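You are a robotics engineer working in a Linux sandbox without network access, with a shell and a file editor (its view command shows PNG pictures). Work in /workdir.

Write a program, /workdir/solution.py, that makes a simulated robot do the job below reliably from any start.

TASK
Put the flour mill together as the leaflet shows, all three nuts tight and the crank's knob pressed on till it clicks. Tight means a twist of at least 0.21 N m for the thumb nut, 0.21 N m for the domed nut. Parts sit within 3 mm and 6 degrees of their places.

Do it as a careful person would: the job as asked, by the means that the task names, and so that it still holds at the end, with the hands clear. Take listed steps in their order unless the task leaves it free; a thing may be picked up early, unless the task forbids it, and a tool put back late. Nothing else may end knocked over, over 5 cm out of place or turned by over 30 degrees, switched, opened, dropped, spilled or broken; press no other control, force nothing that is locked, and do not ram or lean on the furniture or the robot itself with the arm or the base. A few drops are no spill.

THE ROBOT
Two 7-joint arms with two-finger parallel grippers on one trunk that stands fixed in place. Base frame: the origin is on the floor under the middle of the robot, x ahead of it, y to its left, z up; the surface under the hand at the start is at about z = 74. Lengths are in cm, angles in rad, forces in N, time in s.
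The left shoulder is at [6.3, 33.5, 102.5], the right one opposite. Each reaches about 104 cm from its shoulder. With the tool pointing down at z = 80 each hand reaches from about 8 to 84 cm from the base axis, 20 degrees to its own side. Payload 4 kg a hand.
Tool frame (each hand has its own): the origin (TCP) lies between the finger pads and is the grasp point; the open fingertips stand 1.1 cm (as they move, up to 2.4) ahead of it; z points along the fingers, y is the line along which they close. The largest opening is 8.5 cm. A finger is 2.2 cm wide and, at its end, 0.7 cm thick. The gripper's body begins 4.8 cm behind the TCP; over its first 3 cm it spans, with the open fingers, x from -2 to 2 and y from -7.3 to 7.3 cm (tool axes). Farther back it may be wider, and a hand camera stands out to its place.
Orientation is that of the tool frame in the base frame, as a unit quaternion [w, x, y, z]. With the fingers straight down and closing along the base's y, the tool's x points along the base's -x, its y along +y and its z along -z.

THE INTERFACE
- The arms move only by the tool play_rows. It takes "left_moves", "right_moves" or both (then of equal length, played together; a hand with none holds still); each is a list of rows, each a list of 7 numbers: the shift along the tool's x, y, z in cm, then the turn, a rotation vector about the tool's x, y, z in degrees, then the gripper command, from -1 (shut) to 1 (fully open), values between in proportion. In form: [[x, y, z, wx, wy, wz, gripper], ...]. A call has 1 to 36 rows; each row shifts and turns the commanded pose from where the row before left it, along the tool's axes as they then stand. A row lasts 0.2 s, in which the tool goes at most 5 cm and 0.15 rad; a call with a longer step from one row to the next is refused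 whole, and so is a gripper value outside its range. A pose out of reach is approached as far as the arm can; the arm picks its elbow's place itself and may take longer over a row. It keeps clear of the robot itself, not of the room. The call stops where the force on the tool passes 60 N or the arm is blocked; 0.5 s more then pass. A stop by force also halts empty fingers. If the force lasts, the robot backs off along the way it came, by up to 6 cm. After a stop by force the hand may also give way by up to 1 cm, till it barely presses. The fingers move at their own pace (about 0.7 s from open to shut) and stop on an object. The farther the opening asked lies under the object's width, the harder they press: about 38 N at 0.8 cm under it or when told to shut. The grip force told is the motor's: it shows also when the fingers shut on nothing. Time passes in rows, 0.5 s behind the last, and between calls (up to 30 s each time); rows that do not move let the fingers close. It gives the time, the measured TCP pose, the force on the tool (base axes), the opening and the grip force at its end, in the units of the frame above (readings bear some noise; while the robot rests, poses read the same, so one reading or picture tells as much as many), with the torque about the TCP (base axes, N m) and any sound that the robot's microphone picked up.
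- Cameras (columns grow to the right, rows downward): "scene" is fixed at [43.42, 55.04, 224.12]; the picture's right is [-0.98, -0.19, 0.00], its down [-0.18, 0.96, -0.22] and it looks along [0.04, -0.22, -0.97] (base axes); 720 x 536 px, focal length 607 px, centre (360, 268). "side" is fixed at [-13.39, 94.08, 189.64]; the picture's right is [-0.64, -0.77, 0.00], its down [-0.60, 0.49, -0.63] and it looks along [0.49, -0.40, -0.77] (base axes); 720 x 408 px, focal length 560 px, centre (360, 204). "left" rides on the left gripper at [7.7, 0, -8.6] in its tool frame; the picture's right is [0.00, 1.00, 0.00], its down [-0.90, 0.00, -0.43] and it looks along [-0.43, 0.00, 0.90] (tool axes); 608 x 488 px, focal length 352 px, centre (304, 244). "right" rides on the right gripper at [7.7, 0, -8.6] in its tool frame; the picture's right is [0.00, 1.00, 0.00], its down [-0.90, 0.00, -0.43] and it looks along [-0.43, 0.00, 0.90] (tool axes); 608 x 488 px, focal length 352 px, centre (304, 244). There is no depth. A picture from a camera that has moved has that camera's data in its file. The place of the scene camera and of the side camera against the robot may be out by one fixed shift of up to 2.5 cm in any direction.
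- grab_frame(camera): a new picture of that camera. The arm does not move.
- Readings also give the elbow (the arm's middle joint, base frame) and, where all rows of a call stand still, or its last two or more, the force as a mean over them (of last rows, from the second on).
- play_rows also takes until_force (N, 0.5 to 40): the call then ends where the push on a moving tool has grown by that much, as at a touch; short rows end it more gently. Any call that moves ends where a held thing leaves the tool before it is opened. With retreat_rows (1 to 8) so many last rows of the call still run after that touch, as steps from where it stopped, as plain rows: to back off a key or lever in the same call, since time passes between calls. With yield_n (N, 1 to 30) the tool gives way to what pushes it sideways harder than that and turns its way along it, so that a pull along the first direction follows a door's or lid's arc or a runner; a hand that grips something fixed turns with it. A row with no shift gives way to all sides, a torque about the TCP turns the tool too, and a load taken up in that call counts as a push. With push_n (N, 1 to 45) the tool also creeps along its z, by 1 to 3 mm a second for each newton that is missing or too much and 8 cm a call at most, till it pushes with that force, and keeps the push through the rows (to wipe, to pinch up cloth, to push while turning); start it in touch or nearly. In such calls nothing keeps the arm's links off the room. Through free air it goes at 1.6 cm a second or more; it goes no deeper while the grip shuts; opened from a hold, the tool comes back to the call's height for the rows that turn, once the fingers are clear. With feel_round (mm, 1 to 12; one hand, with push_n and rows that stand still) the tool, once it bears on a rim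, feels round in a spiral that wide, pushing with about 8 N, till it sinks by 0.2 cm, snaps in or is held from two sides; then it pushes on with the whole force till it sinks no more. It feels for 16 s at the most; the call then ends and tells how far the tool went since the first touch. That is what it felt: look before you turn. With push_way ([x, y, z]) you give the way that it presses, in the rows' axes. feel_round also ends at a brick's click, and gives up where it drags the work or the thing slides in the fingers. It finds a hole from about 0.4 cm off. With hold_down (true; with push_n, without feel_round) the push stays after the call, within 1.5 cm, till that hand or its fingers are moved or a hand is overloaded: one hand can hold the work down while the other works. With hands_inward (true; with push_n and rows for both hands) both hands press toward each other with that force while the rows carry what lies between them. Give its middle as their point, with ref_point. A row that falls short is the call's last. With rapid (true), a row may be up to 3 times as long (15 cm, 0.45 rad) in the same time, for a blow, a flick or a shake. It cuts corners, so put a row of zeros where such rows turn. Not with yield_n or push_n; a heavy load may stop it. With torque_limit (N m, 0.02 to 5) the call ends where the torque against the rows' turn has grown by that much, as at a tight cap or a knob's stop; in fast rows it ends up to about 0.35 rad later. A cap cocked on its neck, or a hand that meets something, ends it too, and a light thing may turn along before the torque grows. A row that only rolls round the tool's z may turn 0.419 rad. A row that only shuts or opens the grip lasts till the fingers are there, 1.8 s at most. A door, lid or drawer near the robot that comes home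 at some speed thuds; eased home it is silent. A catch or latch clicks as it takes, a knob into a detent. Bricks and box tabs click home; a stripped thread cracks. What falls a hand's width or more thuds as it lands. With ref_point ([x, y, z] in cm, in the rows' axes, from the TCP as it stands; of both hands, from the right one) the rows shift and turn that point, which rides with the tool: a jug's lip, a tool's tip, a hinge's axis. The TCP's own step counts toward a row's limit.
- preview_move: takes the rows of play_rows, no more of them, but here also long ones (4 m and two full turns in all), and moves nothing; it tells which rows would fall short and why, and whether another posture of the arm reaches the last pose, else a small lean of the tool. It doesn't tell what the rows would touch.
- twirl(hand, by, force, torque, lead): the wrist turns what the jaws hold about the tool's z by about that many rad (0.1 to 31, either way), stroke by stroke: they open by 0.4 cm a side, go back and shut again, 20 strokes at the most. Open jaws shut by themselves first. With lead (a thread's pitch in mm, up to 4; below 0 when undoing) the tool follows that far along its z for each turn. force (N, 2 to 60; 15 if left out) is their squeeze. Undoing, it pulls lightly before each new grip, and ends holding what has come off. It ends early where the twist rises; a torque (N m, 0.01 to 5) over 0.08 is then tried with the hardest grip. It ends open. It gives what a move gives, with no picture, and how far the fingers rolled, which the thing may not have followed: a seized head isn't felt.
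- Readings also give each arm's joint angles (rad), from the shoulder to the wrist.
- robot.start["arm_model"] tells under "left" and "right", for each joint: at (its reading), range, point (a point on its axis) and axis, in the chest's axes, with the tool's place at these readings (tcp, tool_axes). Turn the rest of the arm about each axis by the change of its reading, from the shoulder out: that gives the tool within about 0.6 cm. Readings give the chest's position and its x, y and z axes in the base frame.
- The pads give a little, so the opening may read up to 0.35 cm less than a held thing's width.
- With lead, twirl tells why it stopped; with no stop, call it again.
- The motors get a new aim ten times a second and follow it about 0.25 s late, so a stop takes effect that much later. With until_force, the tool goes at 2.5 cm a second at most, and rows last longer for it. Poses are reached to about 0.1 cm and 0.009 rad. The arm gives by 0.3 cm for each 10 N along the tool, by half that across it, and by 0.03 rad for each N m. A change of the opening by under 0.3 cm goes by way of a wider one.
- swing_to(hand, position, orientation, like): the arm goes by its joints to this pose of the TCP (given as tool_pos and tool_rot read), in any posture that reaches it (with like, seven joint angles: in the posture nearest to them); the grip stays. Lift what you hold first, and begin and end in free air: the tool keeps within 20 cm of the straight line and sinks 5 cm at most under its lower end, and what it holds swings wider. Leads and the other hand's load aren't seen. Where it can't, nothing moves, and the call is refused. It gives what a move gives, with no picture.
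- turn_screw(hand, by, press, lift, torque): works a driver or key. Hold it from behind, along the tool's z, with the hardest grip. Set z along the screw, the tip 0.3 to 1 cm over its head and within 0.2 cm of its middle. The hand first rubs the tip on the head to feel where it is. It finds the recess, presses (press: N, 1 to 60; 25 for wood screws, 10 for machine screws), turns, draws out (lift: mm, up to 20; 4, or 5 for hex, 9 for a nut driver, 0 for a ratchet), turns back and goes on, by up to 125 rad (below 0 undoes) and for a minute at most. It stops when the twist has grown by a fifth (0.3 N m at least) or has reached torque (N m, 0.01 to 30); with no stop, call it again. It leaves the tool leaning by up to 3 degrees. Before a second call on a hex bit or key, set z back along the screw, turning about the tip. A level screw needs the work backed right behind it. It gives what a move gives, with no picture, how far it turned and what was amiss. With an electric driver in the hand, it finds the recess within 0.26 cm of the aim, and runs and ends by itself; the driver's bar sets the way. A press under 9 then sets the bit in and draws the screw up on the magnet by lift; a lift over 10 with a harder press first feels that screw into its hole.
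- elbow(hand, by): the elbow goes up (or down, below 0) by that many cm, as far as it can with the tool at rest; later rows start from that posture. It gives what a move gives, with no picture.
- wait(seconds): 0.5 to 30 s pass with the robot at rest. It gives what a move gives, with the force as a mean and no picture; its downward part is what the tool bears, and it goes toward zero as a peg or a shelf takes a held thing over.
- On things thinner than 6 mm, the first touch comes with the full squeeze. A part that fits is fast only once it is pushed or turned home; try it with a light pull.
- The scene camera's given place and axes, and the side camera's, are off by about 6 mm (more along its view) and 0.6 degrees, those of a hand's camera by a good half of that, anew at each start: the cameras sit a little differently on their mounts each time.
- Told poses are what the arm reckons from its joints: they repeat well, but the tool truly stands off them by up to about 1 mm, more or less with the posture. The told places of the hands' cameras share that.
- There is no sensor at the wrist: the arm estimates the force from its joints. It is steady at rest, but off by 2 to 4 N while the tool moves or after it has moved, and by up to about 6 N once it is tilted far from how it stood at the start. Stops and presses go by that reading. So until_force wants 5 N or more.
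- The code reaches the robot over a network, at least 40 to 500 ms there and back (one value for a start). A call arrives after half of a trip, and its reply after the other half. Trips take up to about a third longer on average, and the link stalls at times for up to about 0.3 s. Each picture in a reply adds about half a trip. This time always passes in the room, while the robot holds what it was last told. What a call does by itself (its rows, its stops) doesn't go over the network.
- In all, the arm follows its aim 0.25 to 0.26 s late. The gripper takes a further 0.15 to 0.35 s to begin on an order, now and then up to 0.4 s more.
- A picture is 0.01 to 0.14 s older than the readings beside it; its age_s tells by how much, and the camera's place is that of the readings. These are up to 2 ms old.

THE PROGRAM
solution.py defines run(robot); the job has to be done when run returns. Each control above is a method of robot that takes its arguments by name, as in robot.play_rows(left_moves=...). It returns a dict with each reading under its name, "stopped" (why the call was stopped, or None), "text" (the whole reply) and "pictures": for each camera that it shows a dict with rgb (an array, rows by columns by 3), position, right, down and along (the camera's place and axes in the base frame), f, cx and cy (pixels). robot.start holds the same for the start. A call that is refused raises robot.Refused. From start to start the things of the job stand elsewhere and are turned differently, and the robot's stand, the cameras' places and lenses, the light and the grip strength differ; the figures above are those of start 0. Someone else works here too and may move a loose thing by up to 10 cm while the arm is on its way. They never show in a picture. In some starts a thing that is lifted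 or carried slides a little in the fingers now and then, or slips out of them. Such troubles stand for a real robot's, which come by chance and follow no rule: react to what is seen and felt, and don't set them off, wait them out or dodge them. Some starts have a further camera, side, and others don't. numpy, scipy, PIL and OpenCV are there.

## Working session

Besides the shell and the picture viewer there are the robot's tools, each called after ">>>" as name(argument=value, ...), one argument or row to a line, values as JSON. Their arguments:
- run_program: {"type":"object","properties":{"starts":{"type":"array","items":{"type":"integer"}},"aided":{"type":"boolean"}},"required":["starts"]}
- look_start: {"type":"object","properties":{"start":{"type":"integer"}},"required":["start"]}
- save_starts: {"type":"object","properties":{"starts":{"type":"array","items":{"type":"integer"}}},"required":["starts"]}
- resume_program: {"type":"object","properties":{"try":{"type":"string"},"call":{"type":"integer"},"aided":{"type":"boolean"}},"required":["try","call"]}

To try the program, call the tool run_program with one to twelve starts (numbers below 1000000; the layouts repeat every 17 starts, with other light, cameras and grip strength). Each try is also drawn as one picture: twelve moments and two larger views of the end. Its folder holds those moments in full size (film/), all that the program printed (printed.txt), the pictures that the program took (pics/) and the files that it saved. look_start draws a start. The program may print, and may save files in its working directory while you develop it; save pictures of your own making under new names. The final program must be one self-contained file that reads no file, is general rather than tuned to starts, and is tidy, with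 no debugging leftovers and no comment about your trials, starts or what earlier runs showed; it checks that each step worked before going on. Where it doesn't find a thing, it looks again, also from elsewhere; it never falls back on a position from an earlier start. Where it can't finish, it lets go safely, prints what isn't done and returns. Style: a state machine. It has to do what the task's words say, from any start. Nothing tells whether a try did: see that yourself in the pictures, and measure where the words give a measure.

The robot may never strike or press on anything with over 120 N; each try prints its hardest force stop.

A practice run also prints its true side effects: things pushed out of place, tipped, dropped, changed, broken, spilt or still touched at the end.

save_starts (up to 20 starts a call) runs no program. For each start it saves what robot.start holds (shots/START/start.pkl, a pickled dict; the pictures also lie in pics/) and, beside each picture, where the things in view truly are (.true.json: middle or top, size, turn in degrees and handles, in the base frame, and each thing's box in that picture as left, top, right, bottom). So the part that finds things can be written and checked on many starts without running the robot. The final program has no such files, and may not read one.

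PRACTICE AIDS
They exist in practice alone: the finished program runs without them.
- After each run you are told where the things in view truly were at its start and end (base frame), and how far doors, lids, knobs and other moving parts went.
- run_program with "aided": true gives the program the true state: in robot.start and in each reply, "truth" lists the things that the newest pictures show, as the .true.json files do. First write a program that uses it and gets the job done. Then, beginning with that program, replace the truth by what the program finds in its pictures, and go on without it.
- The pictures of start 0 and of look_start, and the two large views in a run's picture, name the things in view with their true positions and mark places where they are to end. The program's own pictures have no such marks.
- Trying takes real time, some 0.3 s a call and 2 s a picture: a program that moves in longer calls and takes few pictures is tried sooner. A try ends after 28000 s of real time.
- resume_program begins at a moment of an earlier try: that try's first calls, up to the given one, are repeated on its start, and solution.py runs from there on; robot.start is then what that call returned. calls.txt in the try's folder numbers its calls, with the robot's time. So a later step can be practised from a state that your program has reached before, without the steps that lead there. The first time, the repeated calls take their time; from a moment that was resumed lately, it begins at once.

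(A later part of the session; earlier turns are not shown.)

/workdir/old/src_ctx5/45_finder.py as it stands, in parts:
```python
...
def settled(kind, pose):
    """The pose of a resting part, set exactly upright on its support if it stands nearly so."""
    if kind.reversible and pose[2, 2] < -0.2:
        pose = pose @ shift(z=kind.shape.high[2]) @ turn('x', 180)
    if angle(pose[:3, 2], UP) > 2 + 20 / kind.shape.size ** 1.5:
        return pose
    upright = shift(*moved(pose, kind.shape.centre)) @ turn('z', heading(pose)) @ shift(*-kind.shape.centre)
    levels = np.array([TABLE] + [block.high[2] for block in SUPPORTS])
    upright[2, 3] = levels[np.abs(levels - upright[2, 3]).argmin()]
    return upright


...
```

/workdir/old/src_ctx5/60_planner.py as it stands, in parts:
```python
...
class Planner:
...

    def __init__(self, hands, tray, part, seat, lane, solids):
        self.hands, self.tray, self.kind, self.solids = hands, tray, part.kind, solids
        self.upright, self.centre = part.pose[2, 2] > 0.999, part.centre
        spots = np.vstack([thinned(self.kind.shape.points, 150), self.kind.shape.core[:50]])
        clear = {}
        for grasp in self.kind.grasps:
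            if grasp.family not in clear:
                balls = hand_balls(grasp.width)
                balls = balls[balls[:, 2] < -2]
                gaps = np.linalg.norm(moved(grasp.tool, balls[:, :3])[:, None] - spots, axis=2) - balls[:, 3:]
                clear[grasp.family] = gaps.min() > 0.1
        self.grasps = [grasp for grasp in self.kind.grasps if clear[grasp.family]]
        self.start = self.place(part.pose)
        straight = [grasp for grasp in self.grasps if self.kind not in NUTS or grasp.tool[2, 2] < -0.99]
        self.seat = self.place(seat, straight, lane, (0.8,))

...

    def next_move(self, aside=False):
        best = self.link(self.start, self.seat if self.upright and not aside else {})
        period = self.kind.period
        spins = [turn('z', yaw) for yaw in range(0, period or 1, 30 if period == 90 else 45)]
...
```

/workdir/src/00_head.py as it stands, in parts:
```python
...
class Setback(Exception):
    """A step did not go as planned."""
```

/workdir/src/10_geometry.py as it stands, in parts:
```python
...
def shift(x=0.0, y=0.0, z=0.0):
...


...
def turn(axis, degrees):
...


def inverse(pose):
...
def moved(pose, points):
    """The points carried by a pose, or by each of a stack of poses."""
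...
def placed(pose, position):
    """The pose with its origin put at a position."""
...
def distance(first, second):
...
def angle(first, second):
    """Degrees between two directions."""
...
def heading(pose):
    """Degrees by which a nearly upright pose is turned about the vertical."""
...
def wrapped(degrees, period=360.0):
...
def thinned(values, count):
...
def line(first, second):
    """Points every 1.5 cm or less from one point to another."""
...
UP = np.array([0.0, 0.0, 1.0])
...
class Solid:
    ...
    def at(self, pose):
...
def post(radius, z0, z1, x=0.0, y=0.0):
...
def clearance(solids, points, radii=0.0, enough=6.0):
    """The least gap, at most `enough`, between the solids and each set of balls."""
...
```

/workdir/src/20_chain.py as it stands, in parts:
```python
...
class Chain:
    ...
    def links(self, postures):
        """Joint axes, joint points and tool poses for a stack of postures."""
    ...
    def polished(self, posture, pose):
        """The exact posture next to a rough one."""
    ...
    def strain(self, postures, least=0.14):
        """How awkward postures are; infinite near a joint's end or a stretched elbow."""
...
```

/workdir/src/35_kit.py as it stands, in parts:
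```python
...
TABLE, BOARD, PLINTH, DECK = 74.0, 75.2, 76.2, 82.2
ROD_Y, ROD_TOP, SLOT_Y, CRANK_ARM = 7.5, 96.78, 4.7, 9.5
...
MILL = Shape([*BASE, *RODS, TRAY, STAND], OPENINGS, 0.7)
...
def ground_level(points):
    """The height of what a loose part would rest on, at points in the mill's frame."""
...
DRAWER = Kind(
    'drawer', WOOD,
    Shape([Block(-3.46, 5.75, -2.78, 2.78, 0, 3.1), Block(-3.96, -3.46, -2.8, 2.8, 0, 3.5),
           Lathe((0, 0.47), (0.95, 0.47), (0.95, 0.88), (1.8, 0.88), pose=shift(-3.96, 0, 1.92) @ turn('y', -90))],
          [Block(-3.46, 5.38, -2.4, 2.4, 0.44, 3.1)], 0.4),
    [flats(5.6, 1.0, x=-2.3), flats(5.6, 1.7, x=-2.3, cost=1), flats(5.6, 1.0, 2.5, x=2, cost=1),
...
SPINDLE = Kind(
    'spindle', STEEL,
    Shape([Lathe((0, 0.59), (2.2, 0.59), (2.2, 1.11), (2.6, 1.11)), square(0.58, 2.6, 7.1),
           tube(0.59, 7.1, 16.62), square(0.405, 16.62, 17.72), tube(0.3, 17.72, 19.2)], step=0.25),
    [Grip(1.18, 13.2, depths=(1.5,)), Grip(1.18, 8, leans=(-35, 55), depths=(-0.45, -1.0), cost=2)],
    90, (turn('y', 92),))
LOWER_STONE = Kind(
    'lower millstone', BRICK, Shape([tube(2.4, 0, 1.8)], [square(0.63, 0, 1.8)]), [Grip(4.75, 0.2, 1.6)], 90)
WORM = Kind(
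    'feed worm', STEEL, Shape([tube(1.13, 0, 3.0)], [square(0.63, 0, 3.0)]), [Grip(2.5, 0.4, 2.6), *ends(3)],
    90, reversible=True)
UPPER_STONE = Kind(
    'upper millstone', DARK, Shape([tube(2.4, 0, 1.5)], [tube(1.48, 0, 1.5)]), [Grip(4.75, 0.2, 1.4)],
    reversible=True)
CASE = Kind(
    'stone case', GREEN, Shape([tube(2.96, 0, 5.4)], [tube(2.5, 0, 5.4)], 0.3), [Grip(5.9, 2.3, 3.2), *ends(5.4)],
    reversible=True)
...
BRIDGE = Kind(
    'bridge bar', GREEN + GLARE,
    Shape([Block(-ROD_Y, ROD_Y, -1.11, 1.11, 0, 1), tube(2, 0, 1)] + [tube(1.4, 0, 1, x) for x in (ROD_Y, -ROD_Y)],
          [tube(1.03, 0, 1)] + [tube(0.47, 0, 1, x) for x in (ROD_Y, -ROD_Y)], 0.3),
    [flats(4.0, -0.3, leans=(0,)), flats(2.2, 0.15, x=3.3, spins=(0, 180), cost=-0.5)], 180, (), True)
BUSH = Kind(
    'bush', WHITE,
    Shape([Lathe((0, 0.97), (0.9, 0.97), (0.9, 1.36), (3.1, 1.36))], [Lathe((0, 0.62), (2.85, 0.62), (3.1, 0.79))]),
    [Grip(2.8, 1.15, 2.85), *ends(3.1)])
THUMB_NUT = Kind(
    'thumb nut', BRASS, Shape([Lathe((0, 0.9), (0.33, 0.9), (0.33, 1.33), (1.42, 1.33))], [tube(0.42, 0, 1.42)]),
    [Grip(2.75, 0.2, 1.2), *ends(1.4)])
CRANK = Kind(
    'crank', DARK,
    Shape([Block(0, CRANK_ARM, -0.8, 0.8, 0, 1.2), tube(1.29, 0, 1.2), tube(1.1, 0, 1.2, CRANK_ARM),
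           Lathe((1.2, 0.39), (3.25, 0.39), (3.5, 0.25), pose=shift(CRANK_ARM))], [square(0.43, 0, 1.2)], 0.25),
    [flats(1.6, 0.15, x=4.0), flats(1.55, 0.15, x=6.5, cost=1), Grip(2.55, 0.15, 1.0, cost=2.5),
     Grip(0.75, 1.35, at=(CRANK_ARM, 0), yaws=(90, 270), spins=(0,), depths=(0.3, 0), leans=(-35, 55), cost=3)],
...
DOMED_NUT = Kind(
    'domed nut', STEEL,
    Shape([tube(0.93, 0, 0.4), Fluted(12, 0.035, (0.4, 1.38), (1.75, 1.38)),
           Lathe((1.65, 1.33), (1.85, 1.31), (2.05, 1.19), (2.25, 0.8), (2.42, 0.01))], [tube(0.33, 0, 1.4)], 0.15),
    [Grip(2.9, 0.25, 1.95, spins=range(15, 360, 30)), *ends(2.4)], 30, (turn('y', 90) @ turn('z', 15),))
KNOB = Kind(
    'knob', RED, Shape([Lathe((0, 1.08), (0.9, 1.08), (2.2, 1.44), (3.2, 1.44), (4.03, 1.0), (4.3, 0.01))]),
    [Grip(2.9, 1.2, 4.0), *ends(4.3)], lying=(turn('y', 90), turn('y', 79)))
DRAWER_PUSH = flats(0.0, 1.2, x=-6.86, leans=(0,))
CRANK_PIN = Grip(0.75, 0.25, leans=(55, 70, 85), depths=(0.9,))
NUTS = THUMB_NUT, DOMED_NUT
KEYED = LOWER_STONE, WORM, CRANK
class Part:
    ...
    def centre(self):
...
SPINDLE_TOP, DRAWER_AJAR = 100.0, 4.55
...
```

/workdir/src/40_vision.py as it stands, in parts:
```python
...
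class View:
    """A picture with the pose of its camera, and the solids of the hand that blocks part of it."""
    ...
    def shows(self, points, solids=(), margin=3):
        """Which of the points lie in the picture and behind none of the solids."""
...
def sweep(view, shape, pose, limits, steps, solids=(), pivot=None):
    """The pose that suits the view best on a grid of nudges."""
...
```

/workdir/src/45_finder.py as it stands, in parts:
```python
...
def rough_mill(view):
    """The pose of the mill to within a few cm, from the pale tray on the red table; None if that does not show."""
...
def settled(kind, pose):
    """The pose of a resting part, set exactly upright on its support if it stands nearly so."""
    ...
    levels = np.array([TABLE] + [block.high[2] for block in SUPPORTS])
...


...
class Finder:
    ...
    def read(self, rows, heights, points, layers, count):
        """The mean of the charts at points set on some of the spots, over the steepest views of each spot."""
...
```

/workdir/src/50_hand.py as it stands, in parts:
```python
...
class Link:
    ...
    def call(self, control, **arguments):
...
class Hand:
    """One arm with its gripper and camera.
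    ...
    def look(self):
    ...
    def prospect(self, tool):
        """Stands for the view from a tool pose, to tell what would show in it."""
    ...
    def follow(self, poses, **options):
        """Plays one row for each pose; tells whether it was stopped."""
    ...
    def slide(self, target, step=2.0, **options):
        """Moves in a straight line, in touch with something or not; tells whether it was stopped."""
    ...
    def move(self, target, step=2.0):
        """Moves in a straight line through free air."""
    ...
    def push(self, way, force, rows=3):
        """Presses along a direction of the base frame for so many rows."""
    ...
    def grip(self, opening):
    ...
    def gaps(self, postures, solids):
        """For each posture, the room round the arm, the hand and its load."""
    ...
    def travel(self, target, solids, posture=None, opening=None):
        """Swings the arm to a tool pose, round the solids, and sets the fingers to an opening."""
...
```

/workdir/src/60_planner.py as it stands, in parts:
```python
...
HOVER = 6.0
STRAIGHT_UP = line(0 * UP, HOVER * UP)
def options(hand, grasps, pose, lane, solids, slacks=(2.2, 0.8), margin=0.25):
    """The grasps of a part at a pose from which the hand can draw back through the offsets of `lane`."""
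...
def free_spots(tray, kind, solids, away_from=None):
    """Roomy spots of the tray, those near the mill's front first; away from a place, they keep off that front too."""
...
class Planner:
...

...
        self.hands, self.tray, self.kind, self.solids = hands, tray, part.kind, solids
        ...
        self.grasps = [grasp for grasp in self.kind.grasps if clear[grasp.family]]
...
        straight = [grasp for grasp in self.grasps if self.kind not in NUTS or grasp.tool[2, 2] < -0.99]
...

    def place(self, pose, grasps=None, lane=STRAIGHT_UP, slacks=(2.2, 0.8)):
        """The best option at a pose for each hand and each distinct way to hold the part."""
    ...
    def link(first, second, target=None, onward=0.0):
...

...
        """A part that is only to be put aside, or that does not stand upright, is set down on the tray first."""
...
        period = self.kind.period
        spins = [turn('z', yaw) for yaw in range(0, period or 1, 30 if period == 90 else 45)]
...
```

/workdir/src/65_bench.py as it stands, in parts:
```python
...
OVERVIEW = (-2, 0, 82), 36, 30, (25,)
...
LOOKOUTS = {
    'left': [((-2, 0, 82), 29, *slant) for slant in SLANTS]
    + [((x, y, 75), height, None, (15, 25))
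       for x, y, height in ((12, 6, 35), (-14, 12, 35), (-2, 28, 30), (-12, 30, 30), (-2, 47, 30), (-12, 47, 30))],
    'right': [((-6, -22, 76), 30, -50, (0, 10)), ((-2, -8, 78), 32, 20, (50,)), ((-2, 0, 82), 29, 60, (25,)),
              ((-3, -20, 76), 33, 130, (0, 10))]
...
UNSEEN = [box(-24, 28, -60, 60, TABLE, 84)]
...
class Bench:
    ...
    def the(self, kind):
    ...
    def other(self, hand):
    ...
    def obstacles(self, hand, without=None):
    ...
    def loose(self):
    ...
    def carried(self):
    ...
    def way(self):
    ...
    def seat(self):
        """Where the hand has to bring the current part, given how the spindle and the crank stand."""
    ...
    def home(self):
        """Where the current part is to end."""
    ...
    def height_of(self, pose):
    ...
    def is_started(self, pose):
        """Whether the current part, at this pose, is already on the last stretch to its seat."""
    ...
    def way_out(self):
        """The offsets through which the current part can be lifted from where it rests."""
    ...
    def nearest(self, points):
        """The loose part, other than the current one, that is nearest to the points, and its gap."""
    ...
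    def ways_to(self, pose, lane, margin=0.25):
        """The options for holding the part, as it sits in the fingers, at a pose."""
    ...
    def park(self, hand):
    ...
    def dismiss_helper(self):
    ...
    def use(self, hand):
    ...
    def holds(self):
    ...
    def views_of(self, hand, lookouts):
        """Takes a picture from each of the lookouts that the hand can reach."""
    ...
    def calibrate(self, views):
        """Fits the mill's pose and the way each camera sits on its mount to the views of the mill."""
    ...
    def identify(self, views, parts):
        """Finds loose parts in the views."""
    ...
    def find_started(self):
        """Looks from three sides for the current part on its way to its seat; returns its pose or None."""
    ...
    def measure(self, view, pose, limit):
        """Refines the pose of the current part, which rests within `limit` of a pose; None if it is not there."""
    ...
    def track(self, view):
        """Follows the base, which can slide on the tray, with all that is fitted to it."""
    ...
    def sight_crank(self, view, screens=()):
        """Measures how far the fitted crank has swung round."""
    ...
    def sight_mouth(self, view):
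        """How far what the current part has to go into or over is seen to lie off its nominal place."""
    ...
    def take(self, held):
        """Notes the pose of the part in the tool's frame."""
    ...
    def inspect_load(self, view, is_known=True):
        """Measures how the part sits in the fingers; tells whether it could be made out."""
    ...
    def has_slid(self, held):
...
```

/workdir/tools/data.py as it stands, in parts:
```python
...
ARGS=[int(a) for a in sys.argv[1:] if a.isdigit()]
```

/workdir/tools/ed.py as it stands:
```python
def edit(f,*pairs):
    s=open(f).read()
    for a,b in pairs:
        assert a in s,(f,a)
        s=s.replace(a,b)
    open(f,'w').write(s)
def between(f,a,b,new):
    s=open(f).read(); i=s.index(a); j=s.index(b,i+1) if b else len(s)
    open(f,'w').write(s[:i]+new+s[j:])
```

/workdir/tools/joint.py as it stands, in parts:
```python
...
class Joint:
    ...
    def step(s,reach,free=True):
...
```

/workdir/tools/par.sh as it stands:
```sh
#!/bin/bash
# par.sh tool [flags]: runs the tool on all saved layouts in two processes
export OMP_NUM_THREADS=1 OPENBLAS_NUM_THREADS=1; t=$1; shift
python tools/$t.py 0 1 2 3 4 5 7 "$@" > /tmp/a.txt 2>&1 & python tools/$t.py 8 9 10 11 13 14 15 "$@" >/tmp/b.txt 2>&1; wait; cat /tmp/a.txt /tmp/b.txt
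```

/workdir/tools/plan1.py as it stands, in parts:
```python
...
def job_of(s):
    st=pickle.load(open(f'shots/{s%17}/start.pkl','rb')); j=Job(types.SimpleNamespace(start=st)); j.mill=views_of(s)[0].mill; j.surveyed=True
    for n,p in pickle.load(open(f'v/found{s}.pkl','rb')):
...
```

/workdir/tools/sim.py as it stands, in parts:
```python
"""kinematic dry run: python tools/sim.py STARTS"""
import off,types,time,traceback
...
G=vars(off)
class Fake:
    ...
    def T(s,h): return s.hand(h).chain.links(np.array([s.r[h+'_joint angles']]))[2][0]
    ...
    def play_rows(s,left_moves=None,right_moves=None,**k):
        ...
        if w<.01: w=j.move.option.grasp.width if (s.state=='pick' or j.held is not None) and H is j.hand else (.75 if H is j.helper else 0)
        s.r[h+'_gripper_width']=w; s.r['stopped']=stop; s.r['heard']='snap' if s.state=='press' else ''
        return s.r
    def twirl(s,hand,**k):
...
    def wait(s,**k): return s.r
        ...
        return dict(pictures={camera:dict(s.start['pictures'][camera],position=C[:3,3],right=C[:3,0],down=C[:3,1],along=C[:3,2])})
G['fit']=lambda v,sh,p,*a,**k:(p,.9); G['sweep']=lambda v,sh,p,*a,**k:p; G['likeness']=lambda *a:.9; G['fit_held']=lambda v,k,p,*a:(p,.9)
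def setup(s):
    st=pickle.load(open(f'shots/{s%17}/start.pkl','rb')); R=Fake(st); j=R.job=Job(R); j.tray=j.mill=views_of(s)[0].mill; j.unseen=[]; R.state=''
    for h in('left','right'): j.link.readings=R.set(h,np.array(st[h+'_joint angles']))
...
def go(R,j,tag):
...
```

```bash
cd /workdir && cat > src/70_job.py <<'E'


# ---------------------------------------------------------------- the job

class State(Enum):
    SURVEY = auto()
    CHOOSE = auto()
    SEARCH = auto()
    APPROACH = auto()
    PICK = auto()
    SET_DOWN = auto()
    CARRY = auto()
    INSERT = auto()
    STEADY = auto()
    TIGHTEN = auto()
    PRESS = auto()
    RELEASE = auto()
    SHUT = auto()
    CHECK = auto()
    RECOVER = auto()
    FINISH = auto()
    END = auto()


TOUCH = 7.0
PITCH, TORQUE = 0.125, 0.33
# How many setbacks, and how many states in all, one step of the leaflet may take.
PATIENCE, STAMINA = 6, 90
# The heights over its seat between which a part is led from the mill's axis to the mouth as it was seen.
BENDS = {LOWER_STONE: (0, 13), WORM: (0, 11), UPPER_STONE: (0, 11), CASE: (3.2, 4.2), BUSH: (1.2, 2.7)}
TWIRL_ROOM = [post(3.5, 98, 104), post(7.3, 103.5, 109), post(10.5, 108.5, 135)]


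class Job(Bench):
    """The state machine. Each state is the method of its name, which returns the next state."""

    def __init__(self, robot):
        super().__init__(robot)
        self.setbacks = self.effort = 0
        self.lead_in = np.zeros(3)
        self.picked_at = None
        self.hover_level = 0.0

    def run(self):
        state = State.SURVEY
        while state is not State.END:
            self.effort += 1
            if self.setbacks > PATIENCE + 3 or self.effort > STAMINA:
                state = State.FINISH
            try:
                state = getattr(self, state.name.lower())()
            except Setback as setback:
                print(f'{state.name.lower()}, {self.part.kind.name if self.part else "mill"}: {setback}')
                self.setbacks += 1
                state = State.RECOVER

    # ---- motions that the states share

    def bring(self, pose, lane):
        """The best way to hold the part at a pose: the tool's pose there, and the posture for hovering."""
        for option in self.ways_to(pose, lane) or self.ways_to(pose, lane, -0.15):
            return pose @ option.grasp.tool, option.posture
        raise Setback('the hand has no room to put it there')

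    def resting_place(self):
        """A free spot of the tray where the hand can set its part down upright, or else where it was picked."""
        kind = self.part.kind
        for spot in free_spots(self.tray, kind, self.solids()):
            for yaw in range(0, kind.period or 1, 30):
                pose = self.tray @ shift(*spot[:2], BOARD) @ turn('z', yaw)
                room = clearance(self.solids(), moved(pose, kind.shape.points) + 0.7 * UP)
                if room > 0.6 and self.ways_to(pose, STRAIGHT_UP):
                    return pose
        pose = self.picked_at @ self.held
        points = moved(inverse(self.tray) @ pose, kind.shape.points)
        return shift(z=max((ground_level(points) - points[:, 2]).max(), 0)) @ pose

    def vantage(self, hover, posture):
        """A pose beside the hovering one from which the camera sees the mouth past the part, and its posture."""
        hand, part, solids = self.hand, self.part, self.obstacles(self.hand)
        middle = self.seat[:3, 3] + self.way * part.stroke
        mouth, choices = middle + np.mgrid[-0.6:0.7:0.6, -0.6:0.7:0.6, -2.4:0.1:0.8].reshape(3, -1).T, []
        for reach, yaw in [(0, 0), *itertools.product((2.5, 4.5, 6.5), range(0, 360, 45))]:
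            aside = shift(*moved(turn('z', yaw), [reach, 0, 0])) @ hover
            bent, view = hand.chain.polished(posture, aside), hand.prospect(aside)
            shown = view.shows(mouth, [solid.at(aside @ self.held) for solid in part.kind.shape.solids], 20)
            is_free = hand.gaps(np.linspace(bent, posture, 5), solids).min() > 1
            if reach == 0 or is_free and np.isfinite(hand.chain.strain(bent)):
                choices.append((shown.mean() - 0.02 * reach - 0.004 * angle(view.eye - middle, UP), aside, bent))
        return max(choices, key=lambda each: each[0])[1:]

    @property
    def goal(self):
        """The seat, turned as nearly like the held part as the part's shape allows."""
        yaw, period = heading(inverse(self.seat) @ self.carried), self.part.kind.period
        return self.seat @ turn('z', yaw - (wrapped(yaw, period) if period > 30 else 0))

    def line_at(self, height):
        """The pose that the held part should have at a height over its seat."""
        share = np.interp(height, BENDS.get(self.part.kind, (-2, -1)), (0, 1))
        return shift(*self.way * height + share * self.lead_in) @ self.goal

    def tool_at(self, height):
        return self.line_at(height) @ inverse(self.held)

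    def feed(self, arrival):
        """Moves the part on until it is at its seat or something holds it up."""
        end, stalls = 0 if self.part.kind is DRAWER else -0.3, 0
        while stalls < 2 and self.height > 0.15 and self.holds():
            before = self.height
            stopped = self.hand.slide(self.tool_at(before - 4 if before > 5 else end), 0.2, until_force=TOUCH)
            stalls = stalls + 1 if self.height > before - 0.15 else 0
            if stopped and stalls and self.height < arrival:
                break

    def wiggle(self, caught, reach):
        """Lifts a part that has caught, sets it straight, and lowers it while it swings to and fro across the spot."""
        hand, kind = self.hand, self.part.kind
        hand.slide(shift(*0.3 * self.way) @ hand.pose)
        hand.slide(self.tool_at(caught + 0.25), 0.3, until_force=10)
        yaw, poses = reach * (18 if kind in KEYED else 4 if kind in (BRIDGE, DRAWER) else 0), []
        for row in range(34):
            across = self.mill @ turn('y', 90 * self.part.way[0]) @ turn('z', 11 * row + 400 * reach)
            pose = self.line_at(caught + 0.05 - 0.021 * row) @ turn('z', yaw * np.sin(0.76 * row))
            poses.append(shift(*across[:3, 0] * reach * np.sin(row * np.pi / 3)) @ pose @ inverse(self.held))
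        hand.follow(poses, until_force=10)

    def let_go(self):
        if self.held is not None:
            self.part.last_seen = moved(self.carried, self.part.kind.shape.centre)
        self.held, self.hand.load = None, np.zeros((0, 4))
        self.hand.grip(self.hand.width + 0.9)

    def draw_back(self):
        """Takes the hand gently back up to where it hovered; tells whether it got there."""
        hand = self.hand
        if self.held is not None and self.part.kind is DRAWER and self.is_started(self.carried):
            if hand.slide(shift(*self.way * (self.part.stroke + 1 - self.height)) @ hand.pose, 0.5, until_force=10):
                return False
        for _ in range(2):
            if hand.pose[2, 3] < self.hover_level - 1:
                hand.slide(shift(z=self.hover_level - hand.pose[2, 3]) @ hand.pose, 0.5, until_force=12)
        if hand.pose[2, 3] < self.hover_level - 1:
            return False
        self.hover_level = 0.0
        return True

    def leave(self):
        """Lets go and takes the hand away."""
        for _ in range(3):
            self.let_go()
            if self.draw_back():
                return
        raise Setback('the hand does not come free')

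    # ---- the states

    def survey(self):
        """Finds the mill, calibrates the hand cameras on it and finds all parts."""
        pictures = self.link.robot.start['pictures']
        camera = 'side' if 'side' in pictures and self.setbacks % 2 else 'scene'
        if self.setbacks:
            pictures = self.link.call('grab_frame', camera=camera)['pictures']
        rough = rough_mill(View(pictures[camera]))
        if rough is None:
            raise Setback('the tray does not show')
        self.tray = self.mill = rough
        first = self.views_of(self.left, [OVERVIEW])
        for view in first:
            self.tray = self.mill = sweep(view, MILL, self.mill, (6, 6, 0, 0, 0, 4), (0.25, 1), pivot=self.mill)
        views = [first + self.views_of(self.left, LOOKOUTS['left']), self.views_of(self.right, LOOKOUTS['right'])]
        if min(map(len, views)) < 3:
            raise Setback('the hands cannot get a view of it')
        self.calibrate(views)
        self.identify(views[0] + views[1], self.parts)
        self.unseen, self.setbacks = [], 0
        return State.CHOOSE

    def choose(self):
        """Takes the next step of the leaflet, unless a part must first be fetched from behind the growing mill."""
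        if not self.loose or self.setbacks > PATIENCE:
            return State.FINISH
        if not self.the(SPINDLE).fitted:
            finished = [solid.at(self.mill @ part.seat) for part in self.parts[2:] for solid in part.kind.shape.solids]
            for self.part in self.loose[1:]:
                if (self.part.pose is not None and clearance(finished, self.part.centre[None], enough=15) < 15
                        and not self.planner(finished).start and self.planner().start):
                    return State.APPROACH
        self.part = self.loose[0]
        return State.SEARCH if self.part.pose is None else State.APPROACH

    def search(self):
        """Looks for the part on the mill and round where it was last seen, and then all over the table."""
        part, hand = self.part, self.hand
        self.unseen, part.pose = UNSEEN, None
        if part.last_seen is not None and np.linalg.norm(np.cross(part.last_seen - self.seat[:3, 3], self.way)) < 7:
            part.pose = self.find_started() if part is self.loose[0] else None
        if part.last_seen is not None and part.pose is None and self.setbacks % 3:
            x, y, _ = moved(inverse(self.tray), part.last_seen)
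            lookouts = [((x + dx, y + dy, BOARD), 30, None, (5, 15, 25, 35)) for dx in (-5, 5) for dy in (-5, 5)]
            self.identify(self.views_of(hand, lookouts), [part])
        if part.pose is None:
            hands = self.hand, self.other(self.hand)
            self.identify([view for each in hands for view in self.views_of(each, LOOKOUTS[each.name])], self.loose)
        self.unseen = []
        if part.pose is None:
            raise Setback('it is nowhere to be seen')
        if self.is_started(part.pose) and self.height_of(part.pose) < 0.35 and not part.to_fasten:
            return State.SHUT if part.kind is DRAWER else State.CHECK
        return State.APPROACH

    def approach(self):
        """Chooses a grasp, hovers over the part, or a neighbour that is in its way, and looks at it closely."""
        planner = self.planner()
        self.move = planner.next_move(self.part is not self.loose[0], self.is_started(self.part.pose))
        if self.part is self.loose[0]:
            outline = thinned(self.part.kind.shape.points, 150)
            neighbour, gap = self.nearest(moved(self.part.pose, outline) if planner.seat and self.move.hand is None
                                          else (moved(self.seat, outline) + self.lane[:, None]).reshape(-1, 3))
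            if gap < (0.4 if self.move.hand else 6):
                self.part = neighbour
                self.move = self.planner().next_move(aside=True)
        if self.move.hand is None:
            raise Setback('no grasp suits it')
        self.use(self.move.hand)
        hand, part, option = self.hand, self.part, self.move.option
        planned = part.pose @ option.grasp.tool
        self.draw_back()
        hand.travel(shift(*self.way_out()[-1]) @ planned, self.obstacles(hand), option.posture, option.opening)
        self.hover_level, part.last_seen = hand.pose[2, 3], part.centre
        if distance(hand.pose, planned) > HOVER + 1:
            hand.slide(shift(z=HOVER) @ planned, 0.5, until_force=8)
        pose = self.measure(hand.look(), part.pose, 1.2)
        if pose is None:
            raise Setback('it is no longer where it was')
        part.pose = settled(part.kind, pose)
        return State.PICK if distance(planned, part.pose @ option.grasp.tool) < 0.6 else State.APPROACH

    def pick(self):
        """Takes hold of the part and lifts it, unless it can go on from where it is."""
        hand, part, grasp = self.hand, self.part, self.move.option.grasp
        tool = self.picked_at = part.pose @ grasp.tool
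        hand.move(shift(z=HOVER - 1) @ tool)
        if hand.slide(tool, 0.5, until_force=8) and distance(hand.pose, tool) > 0.25:
            raise Setback('the fingers met something')
        hand.move(tool)
        hand.grip(0)
        if not self.holds():
            raise Setback('the fingers missed it')
        held = inverse(hand.pose) @ part.pose
        held[1, 3] = inverse(grasp.tool)[1, 3]
        self.take(held)
        part.pose = None
        if self.move.target is None and self.is_started(self.carried):
            return State.INSERT
        hand.move(shift(z=self.hover_level - hand.pose[2, 3]) @ hand.pose, step=1.2)
        if not self.inspect_load(hand.look(), is_known=False):
            raise Setback('it does not sit in the fingers as it should')
        return State.CARRY if self.move.target is None else State.SET_DOWN

    def set_down(self):
        """Rests the part on a free spot, to take it anew."""
        hand, held = self.hand, self.held
        tool, posture = self.bring(self.move.target, STRAIGHT_UP)
        hand.travel(shift(z=HOVER) @ tool, self.obstacles(hand), posture)
        self.hover_level = hand.pose[2, 3]
        is_seen = self.inspect_load(hand.look())
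        if self.has_slid(held):
            return State.SET_DOWN
        target = tool @ held
        tool = target @ inverse(self.held)
        hand.slide(shift(z=0.6) @ tool, 0.5, until_force=8)
        hand.slide(shift(z=-0.1 if is_seen else BOARD + 2 - tool[2, 3]) @ tool, 0.12, until_force=TOUCH)
        self.leave()
        self.part.pose = target
        return State.CHOOSE

    def carry(self):
        """Brings the part before its seat, measures both in one picture and lines them up."""
        hand, part, held = self.hand, self.part, self.held
        tool, posture = self.bring(self.seat, self.lane)
        aside, posture = self.vantage(shift(*self.lane[-1]) @ tool, posture)
        hand.travel(aside, self.obstacles(hand), posture)
        self.hover_level, view = hand.pose[2, 3], hand.look()
        if not self.inspect_load(view):
            raise Setback('it does not sit in the fingers as it should')
        if self.has_slid(held):
            return State.CARRY
        self.track(view)
        self.lead_in, self.link.sounds = self.sight_mouth(view), ''
        hand.move(shift(*self.lane[-1] - self.way * part.stroke) @ self.tool_at(part.stroke))
        hand.move(self.tool_at(part.stroke + 1))
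        hand.slide(self.tool_at(part.stroke + 0.5))
        return State.INSERT

    def insert(self):
        """Feeds the part to its seat, or a nut to its thread, and looks whether it got there."""
        kind, catches = self.part.kind, []
        arrival = 1.15 if kind in NUTS else 0.7 if kind is KNOB else 0.45
        for _ in range(8):
            self.feed(arrival)
            view = self.hand.look()
            self.inspect_load(view)
            caught = ((moved(self.carried, kind.shape.core) - moved(self.goal, kind.shape.core)) @ self.way).max()
            if (self.height if self.part.to_fasten else caught) < arrival:
                return {THUMB_NUT: State.TIGHTEN, DOMED_NUT: State.STEADY, KNOB: State.PRESS}.get(kind, State.RELEASE)
            repeats = sum(caught > earlier - 0.5 for earlier in catches)
            if repeats > 2 or angle(self.carried[:3, 2], UP) > 25:
                break
            catches.append(caught)
            self.track(view)
            self.wiggle(caught, 0.25 + 0.12 * repeats)
        raise Setback('it does not go on')

    def steady(self):
        """Holds the crank by its pin with the other hand, so that the spindle cannot turn with the domed nut."""
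        helper, crank = self.other(self.hand), self.the(CRANK)
        pin = shift(CRANK_ARM, 0, 1.2)
        solids = self.solids(crank) + [solid.at(self.mill) for solid in TWIRL_ROOM]
        found = options(helper, CRANK_PIN.grasps, crank.pose @ pin, line(0 * UP, 3 * UP), solids, (2.2,))
        if not found:
            raise Setback('the other hand does not reach the crank')
        tool = pin @ found[0].grasp.tool
        helper.travel(shift(z=3) @ crank.pose @ tool, self.obstacles(helper), found[0].posture, found[0].opening)
        self.sight_crank(helper.look(), self.hand.solids())
        self.helper = helper
        helper.move(crank.pose @ tool, step=0.5)
        helper.grip(0)
        if helper.width < 0.3:
            raise Setback('the other hand missed the crank')
        return State.TIGHTEN

    def tighten(self):
        """Screws the nut down, with the tool on the thread's axis, until it takes the torque."""
        hand, grasp = self.hand, self.move.option.grasp
        nut = self.line_at(self.height) @ turn('z', heading(inverse(self.held) @ inverse(grasp.tool)))
        tool = nut @ grasp.tool
        if distance(tool, hand.pose) > 0.25 or angle(tool[:3, 2], hand.pose[:3, 2]) > 2:
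            hand.grip(hand.width + 0.8)
            hand.move(tool, step=0.4)
            self.take(inverse(hand.pose) @ nut)
        for _ in range(7):
            why = hand.twirl(2, TORQUE, PITCH) or ''
            if 'torque' in why and self.height < 0.5:
                self.part.to_fasten = False
                return State.RELEASE
            if 'torque' in why:
                hand.twirl(-1, TORQUE, -PITCH)
            elif 'nothing' in why:
                raise Setback(why)
            elif self.height < 0.15:
                hand.slide(shift(z=0.2 - self.height) @ hand.pose)
        raise Setback('it does not get tight')

    def press(self):
        """Presses the knob on until it clicks, and swings the crank to where the leaflet shows it."""
        hand, crank = self.hand, self.the(CRANK)
        forces = [14, 18, 24]
        while not any(sound in self.link.sounds for sound in ('snap', 'click')):
            if not forces:
                raise Setback('it does not click')
            hand.push(-UP, forces.pop(0), 10)
        self.part.to_fasten = False
        hand.slide(shift(z=0.25) @ hand.pose)
        swing = self.mill @ turn('z', heading(self.mill @ crank.seat @ inverse(crank.pose))) @ inverse(self.mill)
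        hand.slide(swing @ hand.pose, 0.3, until_force=10)
        crank.pose = swing @ crank.pose
        return State.RELEASE

    def release(self):
        self.part.pose = self.line_at(0)
        self.hover_level = max(self.hover_level, self.hand.pose[2, 3] + HOVER)
        self.leave()
        return State.SHUT if self.part.kind is DRAWER else State.CHECK

    def shut(self):
        """Pushes a drawer that stands ajar home by its knob."""
        hand, back = self.hand, self.way * (DRAWER_AJAR + 0.9)
        lane = np.vstack([line(0 * UP, back), line(back, back + HOVER * UP)])
        found = options(hand, DRAWER_PUSH.grasps, self.home, lane, self.solids(self.part), (0.01,), 0.1)
        if not found:
            raise Setback('the hand has no room to shut it')
        tool = self.home @ found[0].grasp.tool
        hand.travel(shift(*lane[-1]) @ tool, self.obstacles(hand), found[0].posture, 0)
        self.hover_level = hand.pose[2, 3]
        if hand.slide(shift(*back) @ tool, 0.5, until_force=8):
            raise Setback('the fingers met something')
        hand.slide(shift(*self.way * 0.8) @ tool, 0.3, until_force=10)
        hand.slide(shift(*self.way * -0.3) @ tool, 0.1, until_force=TOUCH)
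        self.part.pose = self.home
        hand.move(shift(*lane[-1]) @ tool)
        return State.CHECK

    def check(self):
        """Looks whether the part has stayed where it belongs."""
        part, view = self.part, self.hand.look()
        self.track(view)
        pose = self.measure(view, placed(part.pose, self.home[:3, 3]), 0.6)
        if pose is None:
            raise Setback('it is not in its place')
        part.pose = pose
        if part.kind is DRAWER and self.height_of(pose) > 0.25 - DRAWER_AJAR:
            raise Setback('it is not quite shut')
        part.fitted, self.setbacks, self.effort = True, 0, 0
        return State.CHOOSE

    def recover(self):
        """Draws back from a failed step. A part that is still held is tried again or set down; a lost one is sought."""
        goes_on = self.setbacks <= PATIENCE
        if self.part is None:
            return State.SURVEY if goes_on else State.FINISH
        if self.held is not None and self.holds() and self.draw_back():
            self.use(self.hand)
            if self.move.target is None and self.setbacks % 2 and goes_on:
                return State.CARRY
            self.move = self.move._replace(target=self.resting_place())
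            return State.SET_DOWN
        self.leave()
        return State.SEARCH if goes_on else State.FINISH

    def finish(self):
        """Puts down what is still held, takes the hands clear and tells what is not done."""
        for hand in [self.hand, self.other(self.hand)] if self.hand else []:
            try:
                if self.held is not None:
                    self.hover_level = hand.pose[2, 3]
                    hand.slide(shift(z=TABLE - hand.pose[2, 3]) @ hand.pose, 0.4, until_force=TOUCH)
                    self.leave()
                self.dismiss_helper()
                self.park(hand)
            except Setback as setback:
                print(f'finish: {setback}')
        if self.loose:
            print('Not done:', ', '.join(part.kind.name for part in self.loose))
        else:
            print('The mill is put together.')
        return State.END


def run(robot):
    Job(robot).run()
E
python - <<'E'
exec(open('tools/ed.py').read())
edit('src/60_planner.py',
("def __init__(self, hands, tray, part, seat, lane, solids):","def __init__(self, hands, tray, part, way_out, seat, lane, solids):"),
("self.start = self.place(part.pose)","self.start = self.place(part.pose, lane=way_out)"),
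("""    def next_move(self, aside=False):
        best = self.link(self.start, self.seat if self.upright and not aside else {})
""","""    def next_move(self, aside=False, is_started=False):
        \"\"\"A part that is only to be put aside, or that does not stand upright, is set down on the tray first.\"\"\"
        is_ready = self.upright or is_started or self.kind is SPINDLE
        best = self.link(self.start, {} if aside else self.seat, onward=0 if is_ready else 25)
"""))
edit('src/45_finder.py',("""    upright[2, 3] = levels[np.abs(levels - upright[2, 3]).argmin()]
    return upright
""","""    drop = min(upright[2, 3] - levels, key=abs)
    return shift(z=-drop * (abs(drop) < 0.65)) @ upright
"""))
edit('tools/sim.py',("j.surveyed=True","j.unseen=[]"),("s.r['text']='click' if s.state=='press' else ''","s.r['heard']='snap' if s.state=='press' else ''"),
("def twirl(s,hand,**k): s.r['stopped']='tight'; return s.r","""def twirl(s,hand,**k):
        s.r['stopped']='torque'; return s.r"""),
("G['likeness']=lambda *a:.9","G['likeness']=lambda *a:.9; G['fit_held']=lambda v,k,p,*a:(p,.9)"))
E
time tools/par.sh sim -v
```

```text
The mill is put together.
0 33s calls 480 looks 106  dra:l0 bea*:l0 dra:l15 bea:l0 spi:l0 low:l0 low:r55 fee:l55 upp:l55 sto:l55 hop:r35 pil:l15 pil:l15 bri:l0 bus:l25 thu:l15 thu:l0 thu:l0 cra:l0 dom:r0 dom:l0 kno:r55 kno:l0 hit-0.1:beari:insert hit-0.1:beari:release
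The mill is put together.
1 27s calls 410 looks 94  dra:l0 dra:l0 bea:l15 spi:l0 low:l25 low:r55 fee:l55 upp:l-35 sto:l-35 hop:l35 pil:l0 pil:l0 bri:l0 bus:l0 thu:l0 thu:l0 cra:l-15 dom:l0 kno:l0
2 8s calls 38 looks 7  dra:l0 dra:l0 !!carry drawer: the left arm has no clear way
The mill is put together.
3 36s calls 415 looks 100  fee*:r15 dra:l0 dra:l0 bea:l15 spi:l0 low:l-35 fee:r55 upp:l-35 sto:l-35 hop:l35 pil:l0 pil:l0 bri:l0 bus:l0 thu:l0 thu:l0 cra:l15 cra:l15 dom:l25 dom:l0 kno:l0
The mill is put together.
4 34s calls 454 looks 100  dra:l0 dra:l15 bea:l25 spi:l0 low:l55 fee:l55 upp:l0 upp:r55 sto:l55 hop:r35 pil:l15 pil:l15 bri:l0 bus:l0 thu:l0 thu:l25 thu:l0 cra:r35 cra:l0 dom:l0 kno:l0
The mill is put together.
5 27s calls 428 looks 100  thu*:l15 dra:l15 dra:l15 bea:r35 spi:l15 low:l0 low:r55 fee:l55 upp:l55 sto:l55 hop:l35 pil:l25 pil:l15 bri:l0 bus:l15 thu:l0 thu:l0 cra:l0 dom:l25 dom:l0 kno:l15
The mill is put together.
7 30s calls 480 looks 106  dra:l0 dra:l15 bea:l0 spi:l0 low:l0 low:r55 fee:r55 upp:l0 upp:r55 sto:l55 hop:r35 pil:l15 pil:l0 bri:l0 bus:l70 bus:l55 bus:l0 thu:r0 thu:l0 thu:l0 cra:l15 dom:l0 kno:l0 hit-0.1:beari:insert hit-0.1:beari:release
The mill is put together.
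8 29s calls 457 looks 103  dra:l0 dra:l0 bea:l0 spi:l0 low:l15 low:r55 fee:l-35 upp:l-35 sto:r70 hop:l0 hop:l35 pil:l0 pil:l0 bri:l0 bus:l0 bus:r15 bus:r35 thu:l0 thu:l0 cra:l0 dom:l0 kno:l0 hit-0.1:beari:insert hit-0.1:beari:release hit-9.3:bush:pick
The mill is put together.
9 42s calls 497 looks 106  thu*:l15 dra:l15 dra:l25 bea:l0 spi:l15 low:l55 fee:l55 upp:l0 upp:l55 sto:l55 hop:l35 pil:l25 pil:l25 bri:l25 bus:l15 thu:l0 thu:l0 cra:r55 cra:l35 dom:l0 kno:r70 kno:l70 kno:l15 hit-0.1:beari:insert hit-0.1:beari:release
The mill is put together.
10 38s calls 521 looks 109  dra:l0 dra:l0 bea:l0 spi:l0 low:l15 low:r55 fee:l70 upp:l-35 sto:l15 sto:r55 hop:r55 pil:l0 pil:l0 bri:l0 bus:l0 thu:l0 thu:l0 thu:r55 thu:l0 cra:l35 dom:l55 dom:r55 dom:l0 kno:l0 hit-0.1:beari:insert hit-0.1:beari:release hit-3.5:hoppe:pick hit-2.9:hoppe:pick hit-3.6:hoppe:pick hit-2.8:thumb:approach hit-2.7:thumb:pick hit-2.1:thumb:pick hit-2.8:thumb:pick
The mill is put together.
11 25s calls 436 looks 103  dra:l0 dra:l0 dra:l0 bea:l0 spi:l0 low:l0 low:r55 fee:l55 upp:l-35 sto:l0 sto:l-35 hop:l35 pil:l0 pil:l0 bri:l0 bus:l0 thu:l15 thu:l0 thu:l0 cra:l0 dom:l0 kno:l0 hit-0.1:beari:insert hit-0.1:beari:release
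The mill is put together.
13 29s calls 430 looks 100  dra:l0 dra:l0 bea:l15 spi:l0 low:l-35 fee:r70 upp:l15 upp:r55 sto:l-35 hop:l35 pil:l0 pil:l0 bri:l0 bus:l0 thu:l0 thu:l0 cra:l0 cra:l0 dom:l15 dom:l0 kno:l15 hit-3.3:feed :pick
The mill is put together.
14 30s calls 433 looks 97  dra:l0 dra:l0 dra:l0 bea:l0 spi:l0 low:l15 low:r55 fee:l55 upp:l55 sto:l55 hop:r35 pil:l0 pil:l0 bri:l0 bus:l0 thu:l0 thu:l0 cra:l0 dom:l0 kno:l0 hit-0.1:beari:insert hit-0.1:beari:release
The mill is put together.
15 29s calls 486 looks 109  dra:l0 dra:l15 bea:l25 spi:l0 low:l0 low:r55 fee:r70 upp:l55 sto:l0 sto:l55 hop:r35 pil:l15 pil:l0 bri:l0 bus:l70 bus:l55 bus:l0 thu:l0 thu:l15 thu:l0 cra:l0 dom:l0 kno:r70 kno:l0 hit-4.0:feed :pick
real	3m43.492s
user	6m53.209s
sys	0m3.444s
```

```bash
cd /workdir && export OMP_NUM_THREADS=1 OPENBLAS_NUM_THREADS=1 && cat > /tmp/s1.py <<'E'
import sys; sys.path.insert(0,'tools')
from sim import *
n0=Fake.note
def note(s,t):
    if t.startswith('hit') and float(t[3:])<-1:
        j=s.job; H=j.hand; q=H.read('joint angles'); q=np.array(s.r[H.name+'_joint angles']); print(t,s.state,H.name,q,s.T(H.name)[:3,3],j.hover_level)
        for i,o in enumerate(j.obstacles(H,j.part)):
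            g=H.gaps(q[None],[o])[0]
            if g<-1: print('   ',i,o.pose[:3,3],o.half,g)
        raise Setback('x')
Fake.note=note
for s in ARGS: go(*setup(s),s)
E
python /tmp/s1.py 13 15 | head -20 & 
cat > /tmp/s2.py <<'E'
import sys; sys.path.insert(0,'tools')
from sim import *
r0=Hand.route
def route(H,goal,solids):
    try: return r0(H,goal,solids)
    except Setback:
        q=H.read('joint angles'); print(q,goal,H.chain.links(np.array([q,goal]))[2][:,:3,3],H.gaps(np.linspace(q,goal,15),solids),H.gaps(np.linspace(q,goal,15),[]))
        raise
Hand.route=route
for s in ARGS: go(*setup(s),s)
E
python /tmp/s2.py 2 >/tmp/c.txt; wait; cat /tmp/c.txt
```

```text
hit-3.3 pick right [ 1.472  1.324  0.004  0.925 -1.232 -0.648  0.895] [32.329 53.2   82.453] 83.45254049944677
    0 [55.381 27.536 67.   ] [25.9 60.   7. ] -3.2931671981046877
    1 [ 97.031  27.536 125.   ] [ 16.25 150.   125.  ] -3.2931671981046877
    2 [ 52.281 -77.964  45.25 ] [29.   44.5  45.25] -3.2931671981046877
    3 [ 57.281 -79.464  47.5  ] [24.  43.  47.5] -3.2931671981046877
    4 [-36.719  92.036  81.   ] [40.  35.5 81. ] -3.2931671981046877
    5 [  2.281 146.536 125.   ] [ 79.  31. 125.] -3.2931671981046877
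    6 [71.897 65.786 88.207] [ 6.   21.75 16.5 ] -3.2931671981046877
    7 [71.531 65.936 72.5  ] [ 9.75 21.6   2.5 ] -3.2931671981046877
    8 [ 55.981 -11.464  75.8  ] [0.45 0.45 0.6 ] -3.2931671981046877
    9 [ 49.281 -11.464  75.8  ] [0.45 0.45 0.6 ] -3.2931671981046877
    10 [46.221 27.536 74.6  ] [14.42 43.87  0.6 ] -3.2931671981046877
    11 [55.991 10.361 76.285] [2.19  2.195 1.085] -3.2931671981046877
    12 [43.181  8.536 75.6  ] [1.8 0.5 0.4] -3.2931671981046877
    13 [43.181  2.536 75.6  ] [1.8 0.5 0.4] -3.2931671981046877
    14 [36.681  4.036 75.6  ] [2.2 0.5 0.4] -3.2931671981046877
    15 [36.681 -4.964 75.6  ] [2.2 0.5 0.4] -3.2931671981046877
    16 [53.281 27.536 80.975] [6.53  9.98  1.225] -3.2931671981046877
    17 [53.281 27.536 77.925] [6.3   9.73  1.825] -3.2931671981046877
    18 [52.061 27.536 75.65 ] [7.52 9.93 0.45] -3.2931671981046877
[-0.175  0.565  0.315  1.85  -0.242  0.764 -2.523] [ 1.063  0.489  1.175  2.377 -0.734  0.704 -2.474] [[46.222 49.56  84.158]
 [32.709 27.724 84.158]] [ 2.575  1.334 -0.399 -1.375 -1.269 -1.337 -1.358 -1.322 -1.274 -1.381 -1.407 -1.342 -1.341 -0.31   0.82 ] [6. 6. 6. 6. 6. 6. 6. 6. 6. 6. 6. 6. 6. 6. 6.]
2 7s calls 38 looks 7  dra:l0 dra:l0 !!carry drawer: the left arm has no clear wayTraceback (most recent call last):
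  File "/tmp/s1.py", line 12, in <module>
    for s in ARGS: go(*setup(s),s)
                   ~~^^^^^^^^^^^^^
  File "/workdir/tools/sim.py", line 56, in go
    print(tag,f'{time.time()-t0:.0f}s calls {R.n} looks {R.looks}',o if '-v' in sys.argv or '!!' in o else '',*R.notes,flush=True)
    ~~~~~^^^^^^^^^^^^^^^^^^^^^^^^^^^^^^^^^^^^^^^^^^^^^^^^^^^^^^^^^^^^^^^^^^^^^^^^^^^^^^^^^^^^^^^^^^^^^^^^^^^^^^^^^^^^^^^^^^^^^^^^^
BrokenPipeError: [Errno 32] Broken pipe
```

```bash
cd /workdir && export OMP_NUM_THREADS=1 OPENBLAS_NUM_THREADS=1 && cat > /tmp/s2.py <<'E'
import sys; sys.path.insert(0,'tools')
from sim import *
np.set_printoptions(precision=2)
r0=Hand.route
def route(H,goal,solids):
    try: return r0(H,goal,solids)
    except Setback as e:
        L=e.__traceback__.tb_next.tb_frame.f_locals; Q=np.array(L['climb']+L['descent'])
        for a,b in zip(Q,Q[1:]): print(a,H.chain.links(a[None])[2][0,:3,3],H.gaps(np.linspace(a,b,6),solids))
        raise
Hand.route=route
for s in ARGS: go(*setup(s),s)
E
python /tmp/s2.py 2
```

```text
[-0.18  0.56  0.31  1.85 -0.24  0.76 -2.52] [46.22 49.56 84.16] [2.57 2.52 2.49 2.47 2.52 2.59]
[-0.14  0.48  0.35  1.77 -0.2   0.93 -2.56] [46.64 49.57 89.8 ] [2.59 2.8  3.03 3.29 3.62 4.35]
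[-0.11  0.4   0.4   1.64 -0.17  1.13 -2.6 ] [47.11 49.58 96.81] [4.35 5.3  5.8  6.   6.   6.  ]
[-0.09  0.35  0.42  1.47 -0.14  1.35 -2.62] [ 47.61  49.61 103.82] [6. 6. 6. 6. 6. 6.]
[-0.12  0.34  0.4   1.26 -0.13  1.56 -2.65] [ 48.09  49.63 110.84] [6. 6. 6. 6. 6. 6.]
[-0.18  0.37  0.34  0.99 -0.13  1.8  -2.67] [ 48.51  49.65 117.85] [6. 6. 6. 6. 6. 6.]
[ 1.36  0.48  1.82  1.36 -0.49  1.87 -2.81] [ 40.15  22.8  117.43] [6. 6. 6. 6. 6. 6.]
[ 1.52  0.43  1.81  1.64 -0.42  1.61 -2.84] [ 38.45  23.6  110.49] [6.   6.   6.   6.   5.56 4.61]
[ 1.54  0.47  1.82  1.87 -0.46  1.41 -2.75] [ 36.9   24.69 103.44] [4.61 3.71 3.33 3.56 3.89 4.36]
[ 1.49  0.38  1.64  2.08 -0.43  1.13 -2.8 ] [35.36 25.77 96.52] [4.36 4.43 4.61 4.89 5.26 4.12]
[ 1.27  0.43  1.41  2.26 -0.56  0.89 -2.65] [33.99 26.88 89.47] [4.12 3.02 1.94 0.91 0.42 0.82]
2 8s calls 38 looks 7  dra:l0 dra:l0 !!carry drawer: the left arm has no clear way
```

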